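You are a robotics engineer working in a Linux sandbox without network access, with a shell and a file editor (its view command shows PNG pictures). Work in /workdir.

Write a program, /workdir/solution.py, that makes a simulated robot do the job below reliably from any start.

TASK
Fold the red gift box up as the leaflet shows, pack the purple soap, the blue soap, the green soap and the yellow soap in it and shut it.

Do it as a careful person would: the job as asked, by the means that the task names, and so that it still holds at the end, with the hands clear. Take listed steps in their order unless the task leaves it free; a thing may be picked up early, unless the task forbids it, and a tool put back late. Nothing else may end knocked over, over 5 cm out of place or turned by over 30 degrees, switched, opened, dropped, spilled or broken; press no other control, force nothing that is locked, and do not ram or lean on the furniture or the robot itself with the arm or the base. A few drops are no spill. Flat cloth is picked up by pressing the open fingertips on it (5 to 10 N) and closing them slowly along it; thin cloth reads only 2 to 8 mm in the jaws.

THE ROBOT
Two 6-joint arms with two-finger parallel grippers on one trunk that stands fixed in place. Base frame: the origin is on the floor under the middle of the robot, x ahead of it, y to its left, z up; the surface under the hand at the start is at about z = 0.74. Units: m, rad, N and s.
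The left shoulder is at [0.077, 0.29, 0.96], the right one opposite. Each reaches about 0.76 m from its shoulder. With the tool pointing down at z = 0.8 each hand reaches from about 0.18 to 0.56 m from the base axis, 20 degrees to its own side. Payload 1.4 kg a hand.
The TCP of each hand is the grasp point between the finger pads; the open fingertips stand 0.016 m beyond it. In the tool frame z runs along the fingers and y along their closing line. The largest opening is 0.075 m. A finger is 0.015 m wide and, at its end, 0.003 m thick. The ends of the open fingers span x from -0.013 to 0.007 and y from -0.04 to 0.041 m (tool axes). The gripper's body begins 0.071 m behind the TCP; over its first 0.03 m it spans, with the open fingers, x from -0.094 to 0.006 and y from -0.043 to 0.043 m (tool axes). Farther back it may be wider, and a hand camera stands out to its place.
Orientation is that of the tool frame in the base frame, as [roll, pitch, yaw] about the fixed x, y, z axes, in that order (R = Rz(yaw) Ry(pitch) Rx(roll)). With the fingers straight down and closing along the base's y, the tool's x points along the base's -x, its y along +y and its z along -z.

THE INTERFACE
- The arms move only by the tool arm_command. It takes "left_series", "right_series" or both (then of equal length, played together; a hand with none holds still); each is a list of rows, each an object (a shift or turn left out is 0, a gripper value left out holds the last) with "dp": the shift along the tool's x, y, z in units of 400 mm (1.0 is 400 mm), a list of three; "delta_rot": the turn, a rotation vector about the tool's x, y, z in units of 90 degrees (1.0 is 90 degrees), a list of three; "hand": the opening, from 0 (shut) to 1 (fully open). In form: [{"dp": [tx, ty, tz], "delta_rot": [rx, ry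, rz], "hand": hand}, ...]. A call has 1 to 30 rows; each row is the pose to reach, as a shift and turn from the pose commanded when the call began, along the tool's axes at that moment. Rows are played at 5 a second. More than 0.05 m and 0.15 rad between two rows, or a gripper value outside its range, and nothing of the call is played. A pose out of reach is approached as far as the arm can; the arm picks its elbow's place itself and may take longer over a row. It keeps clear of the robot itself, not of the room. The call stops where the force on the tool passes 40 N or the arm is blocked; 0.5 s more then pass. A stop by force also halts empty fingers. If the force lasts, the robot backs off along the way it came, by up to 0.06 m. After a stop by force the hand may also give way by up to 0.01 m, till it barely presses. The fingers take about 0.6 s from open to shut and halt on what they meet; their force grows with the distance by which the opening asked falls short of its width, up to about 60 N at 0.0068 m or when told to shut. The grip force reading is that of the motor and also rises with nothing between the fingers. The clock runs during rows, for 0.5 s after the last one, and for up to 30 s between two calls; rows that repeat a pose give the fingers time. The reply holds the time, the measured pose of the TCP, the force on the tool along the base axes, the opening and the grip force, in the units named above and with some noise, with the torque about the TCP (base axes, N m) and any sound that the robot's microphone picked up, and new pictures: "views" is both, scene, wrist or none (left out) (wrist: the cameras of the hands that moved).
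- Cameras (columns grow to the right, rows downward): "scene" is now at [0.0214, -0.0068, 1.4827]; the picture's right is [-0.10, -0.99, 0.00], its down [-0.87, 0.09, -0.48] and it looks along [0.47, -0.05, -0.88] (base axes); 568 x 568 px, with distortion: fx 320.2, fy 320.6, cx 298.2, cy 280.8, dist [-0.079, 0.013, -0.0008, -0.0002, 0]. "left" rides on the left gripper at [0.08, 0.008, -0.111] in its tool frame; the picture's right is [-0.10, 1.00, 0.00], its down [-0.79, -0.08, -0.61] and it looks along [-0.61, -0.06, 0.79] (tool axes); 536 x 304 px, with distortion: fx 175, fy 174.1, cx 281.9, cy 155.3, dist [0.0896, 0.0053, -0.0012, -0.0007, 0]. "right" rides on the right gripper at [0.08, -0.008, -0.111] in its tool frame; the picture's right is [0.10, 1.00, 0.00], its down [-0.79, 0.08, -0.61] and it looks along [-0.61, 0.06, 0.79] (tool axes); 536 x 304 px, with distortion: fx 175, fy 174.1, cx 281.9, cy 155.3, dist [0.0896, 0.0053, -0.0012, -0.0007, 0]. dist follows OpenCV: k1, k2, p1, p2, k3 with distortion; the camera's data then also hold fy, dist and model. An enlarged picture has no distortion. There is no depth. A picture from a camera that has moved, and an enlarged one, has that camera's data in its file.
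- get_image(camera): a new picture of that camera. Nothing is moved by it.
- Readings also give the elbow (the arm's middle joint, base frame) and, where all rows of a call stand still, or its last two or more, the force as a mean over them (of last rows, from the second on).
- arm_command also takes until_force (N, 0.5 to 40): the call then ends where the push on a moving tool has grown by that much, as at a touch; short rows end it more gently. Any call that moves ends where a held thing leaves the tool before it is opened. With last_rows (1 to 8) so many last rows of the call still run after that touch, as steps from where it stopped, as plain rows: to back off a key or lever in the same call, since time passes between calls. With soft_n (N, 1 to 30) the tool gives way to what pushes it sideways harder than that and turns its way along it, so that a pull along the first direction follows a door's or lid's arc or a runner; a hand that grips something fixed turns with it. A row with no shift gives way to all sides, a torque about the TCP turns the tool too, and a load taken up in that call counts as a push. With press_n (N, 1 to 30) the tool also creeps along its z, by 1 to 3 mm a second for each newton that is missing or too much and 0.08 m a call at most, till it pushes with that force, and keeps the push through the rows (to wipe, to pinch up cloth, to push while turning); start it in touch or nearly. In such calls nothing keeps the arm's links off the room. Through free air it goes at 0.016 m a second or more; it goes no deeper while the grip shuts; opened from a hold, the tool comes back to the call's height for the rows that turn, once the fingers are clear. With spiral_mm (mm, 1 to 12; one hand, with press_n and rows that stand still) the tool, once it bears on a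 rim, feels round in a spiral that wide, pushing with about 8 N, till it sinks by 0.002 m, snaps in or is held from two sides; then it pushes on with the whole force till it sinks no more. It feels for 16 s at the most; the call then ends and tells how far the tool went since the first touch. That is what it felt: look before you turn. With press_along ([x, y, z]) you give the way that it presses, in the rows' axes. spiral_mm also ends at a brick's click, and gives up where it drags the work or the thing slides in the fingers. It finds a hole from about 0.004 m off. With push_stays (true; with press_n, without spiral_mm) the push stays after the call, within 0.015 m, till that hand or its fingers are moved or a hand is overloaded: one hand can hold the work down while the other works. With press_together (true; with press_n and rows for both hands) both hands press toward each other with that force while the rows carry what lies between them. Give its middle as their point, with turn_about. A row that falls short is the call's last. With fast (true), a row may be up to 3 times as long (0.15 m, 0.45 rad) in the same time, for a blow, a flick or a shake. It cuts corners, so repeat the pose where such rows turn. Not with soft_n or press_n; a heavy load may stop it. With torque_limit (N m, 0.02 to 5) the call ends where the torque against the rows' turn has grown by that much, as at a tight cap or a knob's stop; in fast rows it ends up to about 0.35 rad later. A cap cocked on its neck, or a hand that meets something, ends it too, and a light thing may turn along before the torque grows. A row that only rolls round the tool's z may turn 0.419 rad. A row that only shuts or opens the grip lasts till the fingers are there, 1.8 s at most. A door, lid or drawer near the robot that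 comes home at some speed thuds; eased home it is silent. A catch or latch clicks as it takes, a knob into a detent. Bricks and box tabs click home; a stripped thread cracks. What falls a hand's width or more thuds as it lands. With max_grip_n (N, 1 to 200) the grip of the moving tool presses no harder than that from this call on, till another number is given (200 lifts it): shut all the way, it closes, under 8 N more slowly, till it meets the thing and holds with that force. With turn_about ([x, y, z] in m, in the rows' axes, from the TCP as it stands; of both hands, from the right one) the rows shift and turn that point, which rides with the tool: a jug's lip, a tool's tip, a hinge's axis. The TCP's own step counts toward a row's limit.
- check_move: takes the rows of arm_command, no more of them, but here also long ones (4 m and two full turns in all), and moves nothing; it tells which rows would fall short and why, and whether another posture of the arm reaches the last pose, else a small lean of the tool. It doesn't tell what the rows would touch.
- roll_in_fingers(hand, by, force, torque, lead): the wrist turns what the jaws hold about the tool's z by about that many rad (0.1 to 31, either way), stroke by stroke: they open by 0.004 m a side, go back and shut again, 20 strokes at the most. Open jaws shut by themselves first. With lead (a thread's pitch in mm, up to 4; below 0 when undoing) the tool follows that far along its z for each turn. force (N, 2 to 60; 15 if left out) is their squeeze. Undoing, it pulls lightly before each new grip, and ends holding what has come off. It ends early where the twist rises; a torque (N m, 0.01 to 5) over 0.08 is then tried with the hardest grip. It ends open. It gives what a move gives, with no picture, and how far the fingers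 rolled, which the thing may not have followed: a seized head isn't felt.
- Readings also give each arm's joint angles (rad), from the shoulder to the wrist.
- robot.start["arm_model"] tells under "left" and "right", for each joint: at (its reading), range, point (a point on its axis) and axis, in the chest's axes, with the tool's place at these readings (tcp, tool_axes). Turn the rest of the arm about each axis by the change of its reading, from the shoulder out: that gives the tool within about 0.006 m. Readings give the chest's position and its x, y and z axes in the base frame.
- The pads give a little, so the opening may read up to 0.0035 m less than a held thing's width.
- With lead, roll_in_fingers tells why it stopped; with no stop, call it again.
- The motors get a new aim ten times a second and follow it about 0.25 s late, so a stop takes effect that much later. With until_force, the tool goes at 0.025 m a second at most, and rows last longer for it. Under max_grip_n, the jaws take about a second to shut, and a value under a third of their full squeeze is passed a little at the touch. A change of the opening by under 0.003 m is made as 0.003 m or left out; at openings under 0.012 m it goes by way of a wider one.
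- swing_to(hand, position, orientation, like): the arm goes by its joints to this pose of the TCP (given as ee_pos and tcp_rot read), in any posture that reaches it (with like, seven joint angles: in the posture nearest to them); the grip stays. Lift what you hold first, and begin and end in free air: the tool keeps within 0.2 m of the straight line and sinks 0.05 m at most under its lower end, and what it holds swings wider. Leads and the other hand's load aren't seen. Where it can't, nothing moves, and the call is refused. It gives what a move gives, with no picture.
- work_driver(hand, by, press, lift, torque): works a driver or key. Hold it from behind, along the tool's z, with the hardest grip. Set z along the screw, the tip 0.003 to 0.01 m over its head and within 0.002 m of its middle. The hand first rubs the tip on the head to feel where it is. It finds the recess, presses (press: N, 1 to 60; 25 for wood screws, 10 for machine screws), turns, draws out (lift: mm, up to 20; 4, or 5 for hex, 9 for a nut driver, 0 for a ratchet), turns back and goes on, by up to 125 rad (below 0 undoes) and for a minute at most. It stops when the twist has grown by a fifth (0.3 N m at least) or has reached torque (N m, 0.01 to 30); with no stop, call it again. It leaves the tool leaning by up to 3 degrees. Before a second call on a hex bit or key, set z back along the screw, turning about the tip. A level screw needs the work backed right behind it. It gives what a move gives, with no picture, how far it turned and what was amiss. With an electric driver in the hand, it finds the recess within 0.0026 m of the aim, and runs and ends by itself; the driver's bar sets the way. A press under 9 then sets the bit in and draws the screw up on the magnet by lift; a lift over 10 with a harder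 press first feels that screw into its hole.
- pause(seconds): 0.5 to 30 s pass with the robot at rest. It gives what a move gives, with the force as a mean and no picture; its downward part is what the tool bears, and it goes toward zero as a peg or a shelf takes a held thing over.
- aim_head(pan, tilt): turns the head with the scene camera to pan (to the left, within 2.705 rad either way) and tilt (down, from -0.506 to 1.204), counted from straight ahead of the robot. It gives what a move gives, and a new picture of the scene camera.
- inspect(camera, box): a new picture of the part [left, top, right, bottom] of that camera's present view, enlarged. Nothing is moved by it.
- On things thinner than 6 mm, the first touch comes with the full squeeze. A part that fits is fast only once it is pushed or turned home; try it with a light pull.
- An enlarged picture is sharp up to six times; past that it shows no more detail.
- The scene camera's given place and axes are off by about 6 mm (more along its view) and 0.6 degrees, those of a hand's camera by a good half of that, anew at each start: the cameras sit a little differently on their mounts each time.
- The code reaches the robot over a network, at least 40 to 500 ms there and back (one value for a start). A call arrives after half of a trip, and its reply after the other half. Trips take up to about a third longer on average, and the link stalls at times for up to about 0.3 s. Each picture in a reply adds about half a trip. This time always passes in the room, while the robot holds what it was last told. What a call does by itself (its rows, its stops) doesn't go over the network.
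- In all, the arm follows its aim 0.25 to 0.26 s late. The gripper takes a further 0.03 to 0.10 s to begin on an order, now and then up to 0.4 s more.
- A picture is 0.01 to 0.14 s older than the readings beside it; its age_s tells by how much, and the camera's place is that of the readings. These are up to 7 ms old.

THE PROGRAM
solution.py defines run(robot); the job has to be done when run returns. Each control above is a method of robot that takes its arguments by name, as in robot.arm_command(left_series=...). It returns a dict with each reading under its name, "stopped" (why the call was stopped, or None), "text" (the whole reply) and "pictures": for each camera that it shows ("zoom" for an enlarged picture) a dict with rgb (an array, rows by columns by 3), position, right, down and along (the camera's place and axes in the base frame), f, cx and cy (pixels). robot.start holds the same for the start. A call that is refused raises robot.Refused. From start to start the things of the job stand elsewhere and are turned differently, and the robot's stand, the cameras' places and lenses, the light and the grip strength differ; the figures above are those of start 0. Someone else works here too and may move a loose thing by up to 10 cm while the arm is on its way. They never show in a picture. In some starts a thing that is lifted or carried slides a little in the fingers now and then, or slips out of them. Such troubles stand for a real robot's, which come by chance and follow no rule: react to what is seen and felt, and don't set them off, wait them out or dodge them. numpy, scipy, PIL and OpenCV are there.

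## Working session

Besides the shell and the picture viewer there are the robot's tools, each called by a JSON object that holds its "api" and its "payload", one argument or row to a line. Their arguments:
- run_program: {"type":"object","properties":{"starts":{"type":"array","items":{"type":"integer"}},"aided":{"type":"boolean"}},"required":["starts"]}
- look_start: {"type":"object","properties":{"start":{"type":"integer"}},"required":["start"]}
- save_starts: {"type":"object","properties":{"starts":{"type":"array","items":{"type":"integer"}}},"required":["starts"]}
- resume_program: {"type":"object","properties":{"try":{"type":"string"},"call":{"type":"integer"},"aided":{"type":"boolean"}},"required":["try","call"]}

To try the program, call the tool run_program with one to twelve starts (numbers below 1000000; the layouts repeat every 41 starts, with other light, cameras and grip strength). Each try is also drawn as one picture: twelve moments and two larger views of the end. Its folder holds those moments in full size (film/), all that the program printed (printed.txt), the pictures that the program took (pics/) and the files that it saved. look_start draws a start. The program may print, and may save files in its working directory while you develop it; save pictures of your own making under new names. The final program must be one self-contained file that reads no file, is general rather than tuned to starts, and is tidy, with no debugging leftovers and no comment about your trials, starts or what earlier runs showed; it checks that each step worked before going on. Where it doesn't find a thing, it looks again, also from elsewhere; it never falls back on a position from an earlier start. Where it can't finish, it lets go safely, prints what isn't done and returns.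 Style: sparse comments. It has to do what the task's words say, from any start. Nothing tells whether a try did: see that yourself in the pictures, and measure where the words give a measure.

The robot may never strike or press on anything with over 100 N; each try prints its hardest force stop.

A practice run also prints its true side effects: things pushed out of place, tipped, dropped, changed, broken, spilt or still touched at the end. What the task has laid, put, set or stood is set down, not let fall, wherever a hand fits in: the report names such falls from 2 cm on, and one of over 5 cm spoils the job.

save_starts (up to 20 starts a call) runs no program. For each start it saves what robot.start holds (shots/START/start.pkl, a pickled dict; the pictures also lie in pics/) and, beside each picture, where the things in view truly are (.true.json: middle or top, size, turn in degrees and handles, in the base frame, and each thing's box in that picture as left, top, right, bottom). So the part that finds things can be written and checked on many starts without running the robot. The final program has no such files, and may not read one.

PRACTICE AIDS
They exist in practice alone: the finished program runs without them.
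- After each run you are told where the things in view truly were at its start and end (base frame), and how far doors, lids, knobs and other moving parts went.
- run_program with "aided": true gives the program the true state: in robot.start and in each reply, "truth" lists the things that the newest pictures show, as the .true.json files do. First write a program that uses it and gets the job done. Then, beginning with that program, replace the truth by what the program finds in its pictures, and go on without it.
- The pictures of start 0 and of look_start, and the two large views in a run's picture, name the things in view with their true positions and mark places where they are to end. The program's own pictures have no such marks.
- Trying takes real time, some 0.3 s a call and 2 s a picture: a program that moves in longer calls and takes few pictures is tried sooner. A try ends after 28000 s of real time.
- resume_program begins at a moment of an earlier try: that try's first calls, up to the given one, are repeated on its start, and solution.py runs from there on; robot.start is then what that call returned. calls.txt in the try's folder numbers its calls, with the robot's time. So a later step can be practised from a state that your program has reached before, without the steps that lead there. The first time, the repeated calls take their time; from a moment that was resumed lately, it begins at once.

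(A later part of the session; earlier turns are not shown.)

```bash
cd /workdir && wc -l src/*.py && cat src/l_soap.py
```

```text
    95 src/a_math.py
   153 src/b_arm.py
    85 src/c_box.py
   111 src/d_room.py
   113 src/e_camera.py
   285 src/f_see.py
   171 src/g_rig.py
   515 src/h_strokes.py
   128 src/i_plan.py
   157 src/j_eyes.py
   242 src/k_fold.py
   321 src/l_soap.py
    73 src/m_main.py
  2449 total
SPOTS = [(x, y) for y in (39, -26) for x in (-40, 40)]
OPEN_FOR_SOAP, SHUT_ON_SOAP, OFF_SOAP = 0.07, 0.03, 0.053


def soap_grips(alongs=(-0.026, -0.02, -0.011, 0, 0.011, 0.02, 0.026)):
    """Poses of a hand in a soap's axes; the jaws close across its width."""
    flip, tilt, along = every((0, 180), range(-56, 57, 7), alongs)
    R = turn(flip[:, None] * DEG * UP) @ turn(tilt[:, None] * DEG * EY) @ np.diag([-1.0, 1, -1])
    height = -0.005 + 0.007 * np.abs(np.sin(tilt * DEG))
    return pose(np.c_[along, 0 * along, height], R), -np.abs(tilt) / 14 - np.abs(along) * 100


def stances(T, rolls, pitches=(0,)):
    """A soap at T, also tipped a little with one edge still down."""
    roll, pitch = every(rolls, pitches) * DEG
    R = turn(roll[:, None] * EX) @ turn(pitch[:, None] * EY)
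    return T @ pose(UP * (np.abs(R[:, 2]) @ SOAP / 2 - SOAP[2] / 2)[:, None], R), -(np.abs(roll) + np.abs(pitch)) * 12


def soap_points(T):
    return apply(T, every((-0.5, -0.17, 0.17, 0.5), (-0.5, 0, 0.5), (-0.5,)).T * SOAP)


def lowest_way(rig, name, hand, postures, grip):
    """The hand's poses by way of these postures, each as low as is clear; or None."""
    arm = rig.arm[hand]
    counts = np.abs(np.diff(postures, axis=0)).max(1) / 0.1 + np.linalg.norm(np.diff(arm.at(postures)[:, :3, 3], axis=0), axis=1) / 0.025
    poses = arm.at(np.concatenate([np.linspace(a, b, int(n) + 3) for a, b, n in zip(postures, postures[1:], counts)]))
    under = np.array([soap_points(T) for T in poses @ inv(grip)])
    drop = UP * (TABLE - under[..., 2].min(1))[:, None]
    poses, under = shifted(poses, drop), under + drop[:, None]
    if rig.room.depth(under.mean(1)).min() < 0.03:
        return None
    blocks = rig.box.blocks() + rig.room.soap_blocks([name]) + rig.room.fixtures
    heights = np.full(len(poses), np.inf)
    for height in (0.015, 0.036, 0.066, 0.085):
        todo = np.flatnonzero(np.isinf(heights))
        todo = todo[distances(under[todo] + height * UP, blocks).min(1) > 0.012 + 0.013 * (height < 0.03)] if len(todo) else todo
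        if len(todo):
            heights[todo[rig.merit(hand, shifted(poses[todo], height * UP), SOAP[1], without=[name]) > 1]] = height
    if np.isinf(heights).any():
        return None
    heights = np.max([np.pad(heights, 2, "edge")[i:i + len(heights)] for i in range(5)], 0)
    return shifted(poses, heights[:, None] * UP)


def low_way(rig, name, hand, first, last, grip):
    """A way from above the soap to above its goal: straight, or round what stands between."""
    a, b = rig.arm[hand].solve(np.array([first, last]))
    middle, aside = rig.arm[hand].at((a + b) / 2), np.cross(UP, unit(gap(first, last)[:3] + 1e-6))
    for detour in (None, 0.06, -0.06, 0.12, -0.12, 0.19, -0.19):
        via = [] if detour is None else [rig.arm[hand].solve(shifted(middle, detour * aside))]
        way = lowest_way(rig, name, hand, np.array([a, *via, b]), grip)
        if way is not None:
            return way
    return None


def any_way(rig, name, hand, first, last, grip):
    """A way over the table that may rise higher."""
    arm, room, other = rig.arm[hand], rig.room, rig.body(OTHER[hand])
    blocks = [TOP] + rig.box.blocks() + room.soap_blocks([name]) + room.fixtures

    def spare(q):
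        P = np.array([soap_points(T) for T in arm.at(q) @ inv(grip)])
        return np.minimum.reduce([room.clearance(spheres(hand, q, SOAP[1]), rig.box, [other], [name]),
                                  distances(P, blocks).min(1) - 0.012, room.depth(P.mean(1)) - 0.02])

    ends = arm.solve(shifted(np.array([first, last]), 0.04 * UP))
    way = spare(ends).min() > 0 and leeway(arm.asked(ends)).min() > 0 and find_way(*ends, spare, 0.005, rig.rng)
    return np.array([arm.at(ends[0])] + poses_along(arm, way, 0.03)) if way else None


def plan_carry(rig, name, start, goals, likings):
    """The best way to take a soap to one of these poses: the hand, its poses on the way and the goal."""
    grips, liking = soap_grips()
    starts, start_liking = stances(start, (0, -11, 11))
    options = []
    for hand in SIDE:
        merit = rig.merit(hand, starts[:, None] @ grips, OPEN_FOR_SOAP, without=[name], touching=True)
        value = np.where(merit > 0, np.minimum(merit, 8) + start_liking[:, None] + liking, -99)
        mine = []
        for g in np.argsort(-value.max(0))[:max(24, 6000 // len(goals))]:
            s = np.argmax(value[:, g])
            if value[s, g] < -90:
                break
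            merit = rig.merit(hand, goals @ grips[g], OFF_SOAP, without=[name], touching=True)
            total = np.where(merit > 0, np.minimum(merit, 8) + likings + value[s, g], -99)
            mine += [(total[k], hand, g, s, k) for k in np.argsort(-total)[:2] if total[k] > -90]
        options += sorted(mine, reverse=True)[:14]
    options.sort(reverse=True)
    for find, (_, hand, g, s, k) in [(low_way, option) for option in options] + [(any_way, option) for option in options[:4]]:
        first, last = starts[s] @ grips[g], goals[k] @ grips[g]
        way = find(rig, name, hand, first, last, grips[g])
        if way is not None:
            return hand, first, way, last, goals[k]
    return None


def carry(rig, name, hand, first, way, last, goal):
    def holding():
        return SOAP[1] - 0.007 < rig.width(hand) < SOAP[1] + 0.008

    rig.travel(hand, shifted(first, 0.05 * UP), OPEN_FOR_SOAP)
    offset = soap_offset(rig, name, hand)
    if offset is not None:
        first = offset @ first
        down = between(shifted(first, 0.05 * UP), first, 0.015) + [first] + [(first, SHUT_ON_SOAP)] * 4
        across = between(first, way[0], 0.015) + list(way[1:])
        lower = between(way[-1], shifted(last, 0.001 * UP), 0.012) + [last]
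        if all(rig.play({hand: rows}) and holding() for rows in (down, across, lower)):
            rig.play({hand: [(last, OFF_SOAP)] * 4 + between(last, shifted(last, 0.07 * UP), 0.02)})
            rig.room.soaps[name] = level(goal, TABLE + 2 * HALF_CARD * in_tray(rig.box, goal))
        else:
            if holding():
                rig.move(hand, shifted(rig.where(hand), -0.08 * UP), step=0.008, until_force=12)
            rig.back_off(hand)
    rig.stand_aside(hand)
    see_soaps(rig)


def packed(box, T):
    """Whether a soap lies flat in the tray and leaves room for the wings and the flap."""
    P = apply(inv(box.T), soap_points(T)) / MM
    return np.abs(P[:, 0]).max() < 82 and P[:, 1].min() > -64 and P[:, 1].max() < 83 and P[:, 2].max() < 8


def packing_hand(box):
    """The hand on the side away from the lid."""
    return min(SIDE, key=lambda hand: SIDE[hand] * box.T[1, 1])


def table_spots(rig, name, passed, hand):
    """Poses on the table near a hand that are clear of the other soaps and of these points."""
    room, shoulder = rig.room, np.array([0.06, 0.3 * SIDE[hand], TABLE])
    middle = apply(inv(room.edge), shoulder)[1]
    depth, along, yaw = every(np.arange(0.042, 0.42, 0.02), middle + np.arange(-0.6, 0.6, 0.02), (0, 25, -25, 90))
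    P = apply(room.edge, np.c_[depth, along, 0 * depth + SOAP[2] / 2])
    x, y, _ = (P - shoulder).T
    near = (np.hypot(x, y) < np.where(yaw < 90, 0.675, 0.5)) & (P[:, 0] > 0.26) & (distances(P, room.fixtures) > 0.08)
    spots = pose(P, turn((np.arctan2(y, x) + yaw * DEG)[:, None] * UP))[near & (room.depth(P) > 0.04)]
    P = np.array([soap_points(T) for T in spots])
    clear = cKDTree(passed[:, :2]).query(P[..., :2], distance_upper_bound=0.1)[0].min(1) > 0.02
    return spots[clear & (distances(P, room.soap_blocks([name])).min(1) > 0.027)]


def ease(rig, hand, spots, box, grips=None):
    """How well a hand could take a soap from each of these poses, were the other soaps gone."""
    grips, liking = grips or soap_grips((-0.011, 0.011))
    merit = rig.merit(hand, spots[:, None] @ grips, OPEN_FOR_SOAP, box, True, HUES, True)
    return np.where(merit > 0, np.minimum(merit, 8) + liking + 5, 0).max(1)


def set_down_at(rig, name, spots, liking):
    order = np.argsort(-liking - rig.rng.uniform(0, 1, len(liking)))
    for some in (order[:100], rig.rng.permutation(order[100:])[:150]):
        goals = np.concatenate([spots[some], spots[some] @ pose(R=turn(np.pi * UP))])
        plan = len(some) and plan_carry(rig, name, rig.room.soaps[name], goals, np.tile(liking[some], 2))
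        if plan:
            carry(rig, name, *plan)
            return True
    return False


def hooks(T, way, rng):
    """Poses in which the shut fingers lie over the soap's edge, so that they can draw it this way."""
    back = -way @ T[:3, :3]
    axis = np.argmax(np.abs(back[:2]) / SOAP[:2] ** 0.5)
    edge = np.clip(back * SOAP[axis] / 2 / abs(back[axis]), 0.009 - SOAP / 2, SOAP / 2 - 0.009)
    edge[axis] = np.sign(back[axis]) * SOAP[axis] / 2
    out = np.sign(back[axis]) * np.eye(3)[axis]
    R = leaning(rng, 6000, 68)
    R = R[(lean_of(R) > 40) & (R[:, :, 2] @ out > 0.4)]
    P = SHUT_FINGERS @ np.swapaxes(R, 1, 2)
    rows = np.arange(len(R))
    lowest = P[rows, np.argmin(P[..., 2], 1)]
    behind = (lowest @ out)[:, None] - P @ out - 0.009
    k = np.argmin(np.where(behind > 0, P[..., 2], 1), 1)
    good = (behind[rows, k] < 0.004) & (P[rows, k, 2] - lowest[:, 2] > 0.0028)
    return T @ pose(edge + UP * SOAP[2] / 2 - P[rows, k], R)[good]


def draw_nearer(rig, name):
    """Draws a soap that no hand can take hold of toward one of them."""
    T, room = rig.room.soaps[name], rig.room
    blocks = rig.box.blocks() + room.soap_blocks([name]) + room.fixtures
    options = []
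    for hand, angle in itertools.product(SIDE, range(-45, 46, 15)):
        shoulder = unit([0.06 - T[0, 3], 0.3 * SIDE[hand] - T[1, 3], 0])
        way = turn(angle * DEG * UP) @ shoulder
        lengths = np.arange(0.01, 0.085, 0.01)
        P = soap_points(T) + UP * 0.003 + lengths[:, None, None] * way
        free = (distances(P, blocks).min(1) > np.minimum(lengths / 2, 0.012)) & (room.depth(P).min(1) > 0.015)
        shift = 0.01 * np.cumprod(free).sum() * way
        if shift @ shoulder > 0.018:
            poses = hooks(T, way, rig.rng)
            merit = np.minimum(*(rig.merit(hand, shifted(poses, d), 0, without=[name]) for d in (0 * shift, shift)))
            value = np.where(merit > 0, np.minimum(merit, 6) - lean_of(poses) / 5, -99)
            gain = shift @ shoulder * 100 + 3 * (hand == packing_hand(rig.box))
            options += [(value[k] + gain, hand, poses[k], shift) for k in np.argsort(-value)[:1] if value[k] > -90]
    if not options:
        return False
    _, hand, start, shift = max(options, key=lambda option: option[0])
    press(rig, hand, start, 3, shift, 1.1)
    rig.stand_aside(hand)
    room.soaps[name] = shifted(T, shift)
    see_soaps(rig)
    return True


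def park(rig, name, passed, box):
    """Takes a soap to a spot clear of these points, from which it can be fetched when the box stands so."""
    spots = table_spots(rig, name, passed, packing_hand(box))
    value = ease(rig, packing_hand(box), spots, box)
    spots, value = spots[value > 4], value[value > 4]
    blocked = (np.linalg.norm(spots[:, None, :2, 3] - spots[:, :2, 3], axis=-1) < 0.08).sum(1)
    return set_down_at(rig, name, spots, value - 7 * blocked / max(len(spots), 1))


def fetch(rig, name, passed):
    """Brings a soap that is hard to reach better within reach of the packing hand."""
    hand = packing_hand(rig.box)
    now = ease(rig, hand, rig.room.soaps[name][None], rig.box)[0]
    if now > 9.5:
        return False
    spots = table_spots(rig, name, passed, hand)
    value = ease(rig, hand, spots, rig.box)
    return set_down_at(rig, name, spots[value > now + 2], value[value > now + 2]) or (now < 7 and draw_nearer(rig, name))


def clear_the_table(rig, now, later, box):
    """Moves the soaps out of the way of what comes now, and if it can be, of all that comes later too."""
    def in_the_way(points):
        tree = cKDTree(points[:, :2])
        return [name for name in names if tree.query(soap_points(rig.room.soaps[name])[:, :2])[0].min() < 0.011]

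    for _ in range(14):
        names = [name for name, T in rig.room.soaps.items() if not (folded(rig.box, "back") and in_tray(rig.box, T))]
        names.sort(key=lambda name: rig.room.soaps[name][0, 3])
        far = [name for name in names if ease(rig, packing_hand(box), rig.room.soaps[name][None], box)[0] < 3]
        if not (any(any(park(rig, name, later, box) for name in group) or any(fetch(rig, name, now) for name in group)
                    for group in (far, in_the_way(later))) or any(park(rig, name, now, rig.box) for name in in_the_way(now))):
            return


def free_spots(rig, name):
    """Poses in the tray that are clear of the other soaps, with how much they are liked."""
    box, goals, likings = rig.box, [np.zeros((0, 4, 4))], [[]]
    for (x, y), flip in itertools.product(SPOTS, (0, np.pi)):
        T = pose(box.point(x, y, 3) + UP * SOAP[2] / 2, box.T[:3, :3] @ turn(flip * UP))
        if distances(soap_points(T) + 0.005 * UP, rig.room.soap_blocks([name])).min() > 0.002:
            poses, liking = stances(T, (0, -12, 12), (0, -9, 9, -18, 18))
            goals.append(poses)
            likings.append(liking)
    return np.concatenate(goals), np.concatenate(likings)


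def pack_one(rig, name):
    goals, likings = free_spots(rig, name)
    plan = len(goals) and plan_carry(rig, name, rig.room.soaps[name], goals, likings)
    if plan:
        carry(rig, name, *plan)
    return bool(plan)


def footprint(box):
    rim = rim_of(box)
    return np.r_[rim[rim[:, 2] < TABLE + 0.06], apply(box.T, every(*[np.arange(-0.1, 0.11, 0.02)] * 2, (0,)).T)]


def hand_on(rig, name):
    """Takes a soap to a spot from which fewer moves bring it into the tray."""
    grips, liking = soap_grips((-0.011, 0.011))
    spots = np.concatenate([rig.rng.permutation(table_spots(rig, name, footprint(rig.box), hand))[:400] for hand in SIDE])
    spots = spots[np.linalg.norm(spots[:, :2, 3] - rig.room.soaps[name][:2, 3], axis=1) > 0.03]
    starts, ends = (np.array([rig.merit(hand, poses[:, None] @ grips, opening, None, True, [name], True) for hand in SIDE])
                    for poses, opening in ((spots, OPEN_FOR_SOAP), (free_spots(rig, name)[0], OFF_SOAP)))
    for moves in (1, 2):
        ends = ends.max(1, keepdims=True, initial=0)
        value = np.where((starts > 3) & (ends > 0.5), np.minimum(starts, 8) + np.minimum(ends, 5) + liking, 0).max((0, 2))
        if set_down_at(rig, name, spots[value > 2], value[value > 2]):
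            return True
        ends = starts[:, value > 2]
    return False


def make_room(rig, names):
    """Moves the box to where one of these soaps can be put in, or else anywhere away from them."""
    room, (grips, _) = rig.room, soap_grips()
    places, cost = places_around(room, rig.box, True)
    inside, corners = inv(rig.box.place) @ free_spots(rig, names[0])[0][::4], rim_of(rig.box.but(T=HOME))
    options = []
    for k in np.argsort(cost + rig.rng.uniform(0, 1.5, len(cost))):
        box = rig.box.but(T=places[k] @ HOME)
        if (cost[k] > 0.7 and box_fits(room, corners, places[k]) > 10
                and way_for_box(room, rig.box, places[k], room.soap_blocks(rig.inside()))[1] > 0.003):
            merit = [np.minimum(*(rig.merit(hand, poses[:, None] @ grips, OPEN_FOR_SOAP, box, True, HUES, True).max(0, initial=0)
                                  for poses in (np.array([room.soaps[name] for name in names]), places[k] @ inside)))
                     for hand in SIDE]
            options.append((min(np.max(merit), 5) - cost[k] / 2, k))
        if len(options) > 60:
            break
    if options:
        move_box(rig, places[max(options)[1]])


def pack(rig):
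    idle, least = 0, len(HUES)
    while idle < 16:
        see_box(rig)
        names = [name for name, T in rig.room.soaps.items() if not packed(rig.box, T)]
        if not names:
            return
        names.sort(key=lambda name: np.linalg.norm(rig.room.soaps[name][:2, 3] - rig.box.T[:2, 3]))
        if not any(pack_one(rig, name) for name in names):
            if idle % 5 == 4 or not any(way(rig, name) for way in (hand_on, draw_nearer) for name in names):
                make_room(rig, names)
                idle += 4 - idle % 5
        idle = 0 if sum(not packed(rig.box, T) for T in rig.room.soaps.values()) < min(len(names), least) else idle + 1
        least = min(len(names), least)
    raise Failed("the soaps are not all in the box")
```

```bash
cd /workdir && cat src/k_fold.py src/m_main.py
```

```text
class Stroke:
    """Plays one way of a path for each hand; the first hand leads. The readings tell how far its soft arm lags,
    and its force is adjusted to that."""

    def __init__(self, rig, place, *parts):
        self.rig, (self.hand, self.work, _) = rig, parts[0]
        self.helpers = [who for who, _, _ in parts[1:]]
        self.poses = {who: place @ path.poses[way] for who, path, way in parts}
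        self.loads = {who: loads_at(place, path.loads[way]) for who, path, way in parts}
        self.openings = {who: path.openings for who, path, _ in parts}
        self.done, self.extra, self.grip = 1, np.zeros(3), 200

    def get_set(self):
        for who in self.helpers + [self.hand]:
            if not self.rig.travel(who, self.poses[who][0], self.openings[who][0]):
                raise Stopped

    def miss(self):
        return (self.poses[self.hand][self.done - 1] - self.rig.where(self.hand))[:3, 3]

    def advance(self, end):
        pushing = self.loads[self.hand].any(1)
        lasting = np.cumprod(pushing[self.done:end])[:, None]
        rows = {}
        for who in self.poses:
            poses, loads, openings = (v[who][self.done:end] for v in (self.poses, self.loads, self.openings))
            extra = self.extra * lasting * (1 if who == self.hand else -LEVEL)
            rows[who] = list(zip(self.rig.loaded(who, poses, loads[:, :3] + extra, loads[:, 3:]), openings))
        self.grip = self.work.grips.get(self.done, self.grip)
        if not self.rig.play(rows, max_grip_n=self.grip):
            raise Stopped
        self.done, self.extra = end, self.extra * lasting[-1]
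        for who in self.helpers:
            self.bear(who)

    def bear(self, hand):
        """Lifts or lowers a hand a little that doesn't bear down as hard as it should."""
        wanted = -self.loads[hand][self.done - 1, 2]
        excess = self.rig.reply[hand + "_force"][2] - wanted - 2
        if wanted > 3:
            self.rig.trim[hand] += UP * (excess - np.clip(excess, -2, 2)) / 4500

    def steer(self, tolerance):
        end, axes = self.done, self.work.steered[self.done]
        push = self.loads[self.hand][end - 1, :3] * axes
        for attempt in range(4):
            miss = self.miss() * axes
            if push.any():
                self.extra += 0.8 * self.rig.force_for(self.hand, self.poses[self.hand][end - 1], miss)
                self.extra *= 8 / max(8, np.linalg.norm(self.extra))
            else:
                self.rig.trim[self.hand] = np.clip(self.rig.trim[self.hand] + 0.8 * miss, -0.015, 0.015)
            lag = miss @ unit(push) if push.any() else 2 * np.linalg.norm(miss)
            if attempt == 3 and lag > 0.014:
                raise Stopped
            if attempt == 3 or lag < tolerance:
                return
            self.done -= 1
            self.advance(end)

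    def latch(self):
        """While the leading hand holds the double wall, the other bears down on its top till the tabs click home."""
        rig, helper = self.rig, self.helpers[0]
        for across, force in ((0, 22), (-4, 24), (4, 24), (-8, 26), (8, 26), (-2, 28), (2, 28)):
            if not rig.clicks:
                press(rig, helper, shifted(self.poses[helper][self.done], across * MM * rig.box.T[:3, 1]), force)
        self.done += 2
        rig.travel(helper, self.poses[helper][self.done])

    def play(self):
        work, last = self.work, len(self.work.boxes)
        while self.done < last:
            self.advance(min(stop for stop in (*work.marks, *work.steered, *work.grips, last) if stop > self.done))
            mark, miss = work.marks.get(self.done), self.miss()
            if (mark == "held" and np.linalg.norm(miss[:2]) > 0.016) or (mark == "press" and miss[2] > 0.011):
                raise Stopped
            if mark == "table":
                self.poses[self.hand] = shifted(self.poses[self.hand], -np.clip(miss[2], -0.008, 0.008) * UP)
            if mark == "press":
                self.bear(self.hand)
            if mark == "latch":
                self.latch()
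            if self.done in work.steered:
                self.steer(0.002 if mark == "deepest" else 0.008)


def perform(rig, job, hand, way, helpers_way):
    """Plays a job with both hands, unless the box has moved by the time they are ready."""
    stroke = Stroke(rig, rig.box.place, (hand, job.work, way), (OTHER[hand], job.helper, helpers_way))
    rig.clicks = 0
    try:
        stroke.get_set()
        if box_still_there(rig):
            stroke.play()
            rig.box = rig.box.but(job.after)
    except Stopped:
        rig.back_off(hand, OTHER[hand])


def press(rig, hand, start, force, shift=0 * UP, friction=0.4):
    """Shut fingertips bear down on a thing, and draw it along the table if a shift is given."""
    path, end = Path(np.zeros(1)), shifted(start, shift)

    def row(T, height=0, force=(0, 0, 0), **more):
        path.add(shifted(T, height * UP)[None], 0, None, force, **more)

    row(start, 0.022)
    row(start, 0.012)
    row(start, 0.005, steer=EVERY_WAY)
    row(start, 0, -0.4 * force * UP, mark="press", times=2)
    for share in (0.6, 0.8):
        row(start, 0, -share * force * UP)
    row(start, 0, -force * UP, mark="press", times=2)
    if shift.any():
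        pull = force * (friction * unit(shift) - UP)
        for i, T in enumerate(between(start, end, 0.012)):
            row(T, 0, pull, mark="press" if i % 4 == 3 else None)
        row(end, 0, pull, mark="deepest", steer=LEVEL)
    row(end, 0, -force * UP)
    for height in (0, 0.012, 0.022):
        row(end, height)
    stroke = Stroke(rig, np.eye(4), (hand, path.stack(), 0))
    try:
        stroke.get_set()
        stroke.play()
    except Stopped:
        rig.back_off(hand)


def drag_blank(rig, goal):
    shift = goal[:3, 3] - rig.box.place[:3, 3]
    spots = rig.rng.uniform(-1, 1, (800, 1)) * 0.04 * unit(shift) + rig.box.point(0, 0, 3)
    poses = resting(spots, leaning(rig.rng, len(spots), 45))
    options = []
    for hand in SIDE:
        merit = np.minimum(*(rig.merit(hand, shifted(poses, d), 0, touching=True) for d in (0 * shift, shift)))
        value = np.minimum(merit, 12) - lean_of(poses) / 8
        options.append((value.max(), hand, np.argmax(value)))
    _, hand, k = max(options)
    press(rig, hand, poses[k], 11, shift)
    rig.box = rig.box.but(T=goal @ HOME)


def ways_between(start, goal):
    """Ways for the box to slide: straight, or with the turn made earlier or later."""
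    d = gap(start, goal)
    n = int(max(np.linalg.norm(d[:3]) / 0.02, abs(d[5]) / 0.07)) + 4
    t = np.linspace(0, 1, n)
    return [pose(start[:3, 3] + np.outer(shift, d[:3]), turn(np.outer(spin, d[3:])) @ start[:3, :3])
            for shift, spin in ((t, t), (t, t ** 3), (t ** 3, t), (t ** 0.4, t ** 4), (t ** 4, t ** 0.4))]


def way_for_box(room, box, goal, soaps):
    """The clearest of those ways and its clearance."""
    rim = rim_of(box.but(T=HOME))
    blocks = room.fixtures + ROBOT_BLOCKS[1:] + list(soaps)
    ways = ways_between(box.place, goal)
    spare = [min(0.015, distances(np.array([apply(T, rim) for T in way[1:]]), blocks).min()) for way in ways]
    return ways[np.argmax(spare)], max(spare)


def wall_grips(box):
    """Ways to take the box at HOME by an upright wall."""
    grips, likings = [], []
    flip, tilt, along = every((1, -1), TILTS, (-0.04, 0, 0.04))
    for name in ("side+", "side-", "front") if folded(box, "inner") else ("side+", "side-"):
        if 55 < box.angles[name] < 110:
            F = box.but(T=HOME).frames[name]
            R = frame(-F[:3, 0], flip[:, None] * F[:3, 1]) @ turn(tilt[:, None] * DEG * EY)
            height = 0.027 + 0.007 * np.abs(np.sin(tilt * DEG))
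            grips.append(pose(apply(F, np.c_[height, along, 0 * along + 0.0034 * (name == "front")]), R))
            likings.append(-np.abs(tilt) / 15 - np.abs(along) * 20)
    return np.concatenate(grips), np.concatenate(likings)


def tow_box(rig, goal):
    """Takes the box by a wall and slides it as far toward the goal as one hand can."""
    way = way_for_box(rig.room, rig.box, goal, rig.room.soap_blocks(rig.inside()))[0]
    grips, liking = wall_grips(rig.box)
    options = []
    for hand in SIDE:
        merit = rig.merit(hand, shifted(way[0] @ grips, 0.04 * UP), 0.03)
        for n, place in enumerate(way):
            box = rig.box.but(T=place @ HOME)
            merit = np.minimum(merit, rig.merit(hand, place @ grips, 0.025, box, False, rig.inside() if n else (), True) + 3)
            value = np.where(merit > 2, np.minimum(merit, 10) + liking + 40 * n / len(way), -99)
            options.append((value.max(), hand, np.argmax(value), n))
    value, hand, k, n = max(options)
    if value < -90 or n < 1:
        raise Failed("no hand can move the box")
    first, last = way[0] @ grips[k], way[n] @ grips[k]
    rig.travel(hand, shifted(first, 0.04 * UP), 0.025)
    if box_still_there(rig):
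        rows = [shifted(first, 0.02 * UP), first, first] + [(first, 0)] * 3 + list(way[1:n + 1] @ grips[k])
        rows += [last] * 2 + [(last, 0.022)] * 3 + [shifted(last, 0.02 * UP), shifted(last, 0.045 * UP)]
        if not rig.play({hand: rows}):
            rig.back_off(hand)
        rig.note(rig.box.but(T=way[n] @ HOME))
    rig.stand_aside(hand)


def move_box(rig, goal):
    for attempt in range(4):
        (tow_box if can_turn(rig.box) else drag_blank)(rig, goal)
        see_box(rig)
        d = gap(rig.box.place, goal)
        if np.linalg.norm(d[:2]) < 0.012 and (abs(d[5]) < 4 * DEG or not can_turn(rig.box)):
            return


def nominal_jobs():
    box, jobs = Box(HOME), {}
    for name, make in MAKERS.items():
        while not folded(box, name):
            jobs[name] = make(box, name, np.random.default_rng(0))
            box = box.but(jobs[name].after)
    return jobs


def plan_places(rig, jobs):
    """Goes through all jobs in thought, as if the soaps were not there. Gives for each job the box before it
    and the points that the box and the fingers will pass."""
    box, plan, names = rig.box, {}, list(jobs)
    while names:
        pair = [name for name in names[:2] if name[:-1] == names[0][:-1]]
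        ways = {name: best_way(rig, jobs[name], box.place, thorough=True) for name in pair}
        name, passed = next((name for name in pair if ways[name][0] >= GOOD), None), []
        if name is None:
            name = names[0]
            place = find_place(rig, [jobs[name] for name in names], box)
            if place is None:
                raise Failed(f"there is no place on the table where the {name} can be folded")
            passed += [apply(T, rim_of(box.but(T=HOME))) for T in way_for_box(rig.room, box, place, ())[0]]
            box = box.but(T=place @ HOME)
            ways[name] = best_way(rig, jobs[name], place, thorough=True)
        job, (_, _, way, helpers_way) = jobs[name], ways[name]
        for path, k in ((job.work, way), (job.helper, helpers_way)):
            passed.append(hand_spheres(box.place @ path.poses[k], path.openings).reshape(-1, 3))
        passed = np.concatenate(passed + [rim_of(box)])
        plan[name], box = (box, passed[passed[:, 2] < TABLE + 0.04]), box.but(job.after)
        names.remove(name)
    return plan
ENOUGH = {"side": 80, "front ear": 68, "front": 22, "back ear": 89, "wing": 88, "flap": 52, "back": 21}
MAKERS = {name: make for make, names in STAGES for name in names}


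def folded(box, name, tries=0):
    angles = box.angles
    if name == "inner":
        return angles["front"] > 80 and angles["rim"] + angles["inner"] > 165
    if name == "lid":
        return angles["back"] + angles["lid"] >= 37 - 2 * min(tries, 3)
    if name == "shut":
        return angles["back"] > 80 and angles["back"] + angles["lid"] > 173
    return angles[name] >= ENOUGH[name.rstrip("+-")] - 3 * min(tries, 3)


def get_ready(rig, name, jobs, plan, tries=0):
    """Clears the way, and moves the box if the job can't be done well where it is. Returns the job and how to do it."""
    ahead = list(plan)[list(plan).index(name):]
    for attempt in range(4):
        if name != "shut":
            later = np.concatenate([plan[n][1] for n in ahead[:-1]])
            clear_the_table(rig, plan[name][1], later, plan["shut"][0].but(T=plan["back"][0].T))
        job = MAKERS[name](rig.box.but(T=HOME), name, np.random.default_rng(tries))
        job.work.liking += rig.rng.normal(0, min(tries, 2), len(job.work.liking))
        soaps = rig.room.soap_blocks(rig.inside())
        score, *way = best_way(rig, job, rig.box.place, soaps, True)
        if score >= GOOD - 4 * attempt and way[0]:
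            return job, way

        def allowed(place):
            return way_for_box(rig.room, rig.box, place, soaps)[1] > 0.003

        place = plan[name][0].place
        if attempt or not allowed(place) or best_way(rig, job, place, soaps, True)[0] < max(GOOD - 2, score + 1):
            place = find_place(rig, [job] + [jobs[n] for n in ahead[1:]], rig.box, soaps, allowed)
        if place is not None and np.abs(gap(place, rig.box.place) * [1, 1, 0, 0, 0, 0.2]).max() > 0.012:
            move_box(rig, place)
    raise Failed(f"there is no way to fold the {name}")


def fold(rig, name, jobs, plan):
    tries = 0
    while not folded(rig.box, name, tries):
        if tries == 9:
            raise Failed(f"the {name} does not stay folded")
        job, way = get_ready(rig, name, jobs, plan, tries)
        earlier = {name: rig.box.angles[name] for name in job.after}
        perform(rig, job, *way)
        look(rig, earlier)
        tries += 1


def do_the_job(rig):
    survey(rig)
    look(rig)
    for hand in SIDE:
        calibrate(rig, hand)
    jobs = nominal_jobs()
    plan = plan_places(rig, jobs)
    for name in list(plan)[:-1]:
        fold(rig, name, jobs, plan)
    pack(rig)
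    fold(rig, "shut", jobs, plan)


def run(robot):
    rig = Rig(robot)
    try:
        do_the_job(rig)
        print("The box is folded, packed and shut.")
    except (Failed, robot.Refused) as trouble:
        print(f"Not done: {trouble}.")
        rig.back_off(*SIDE)
```

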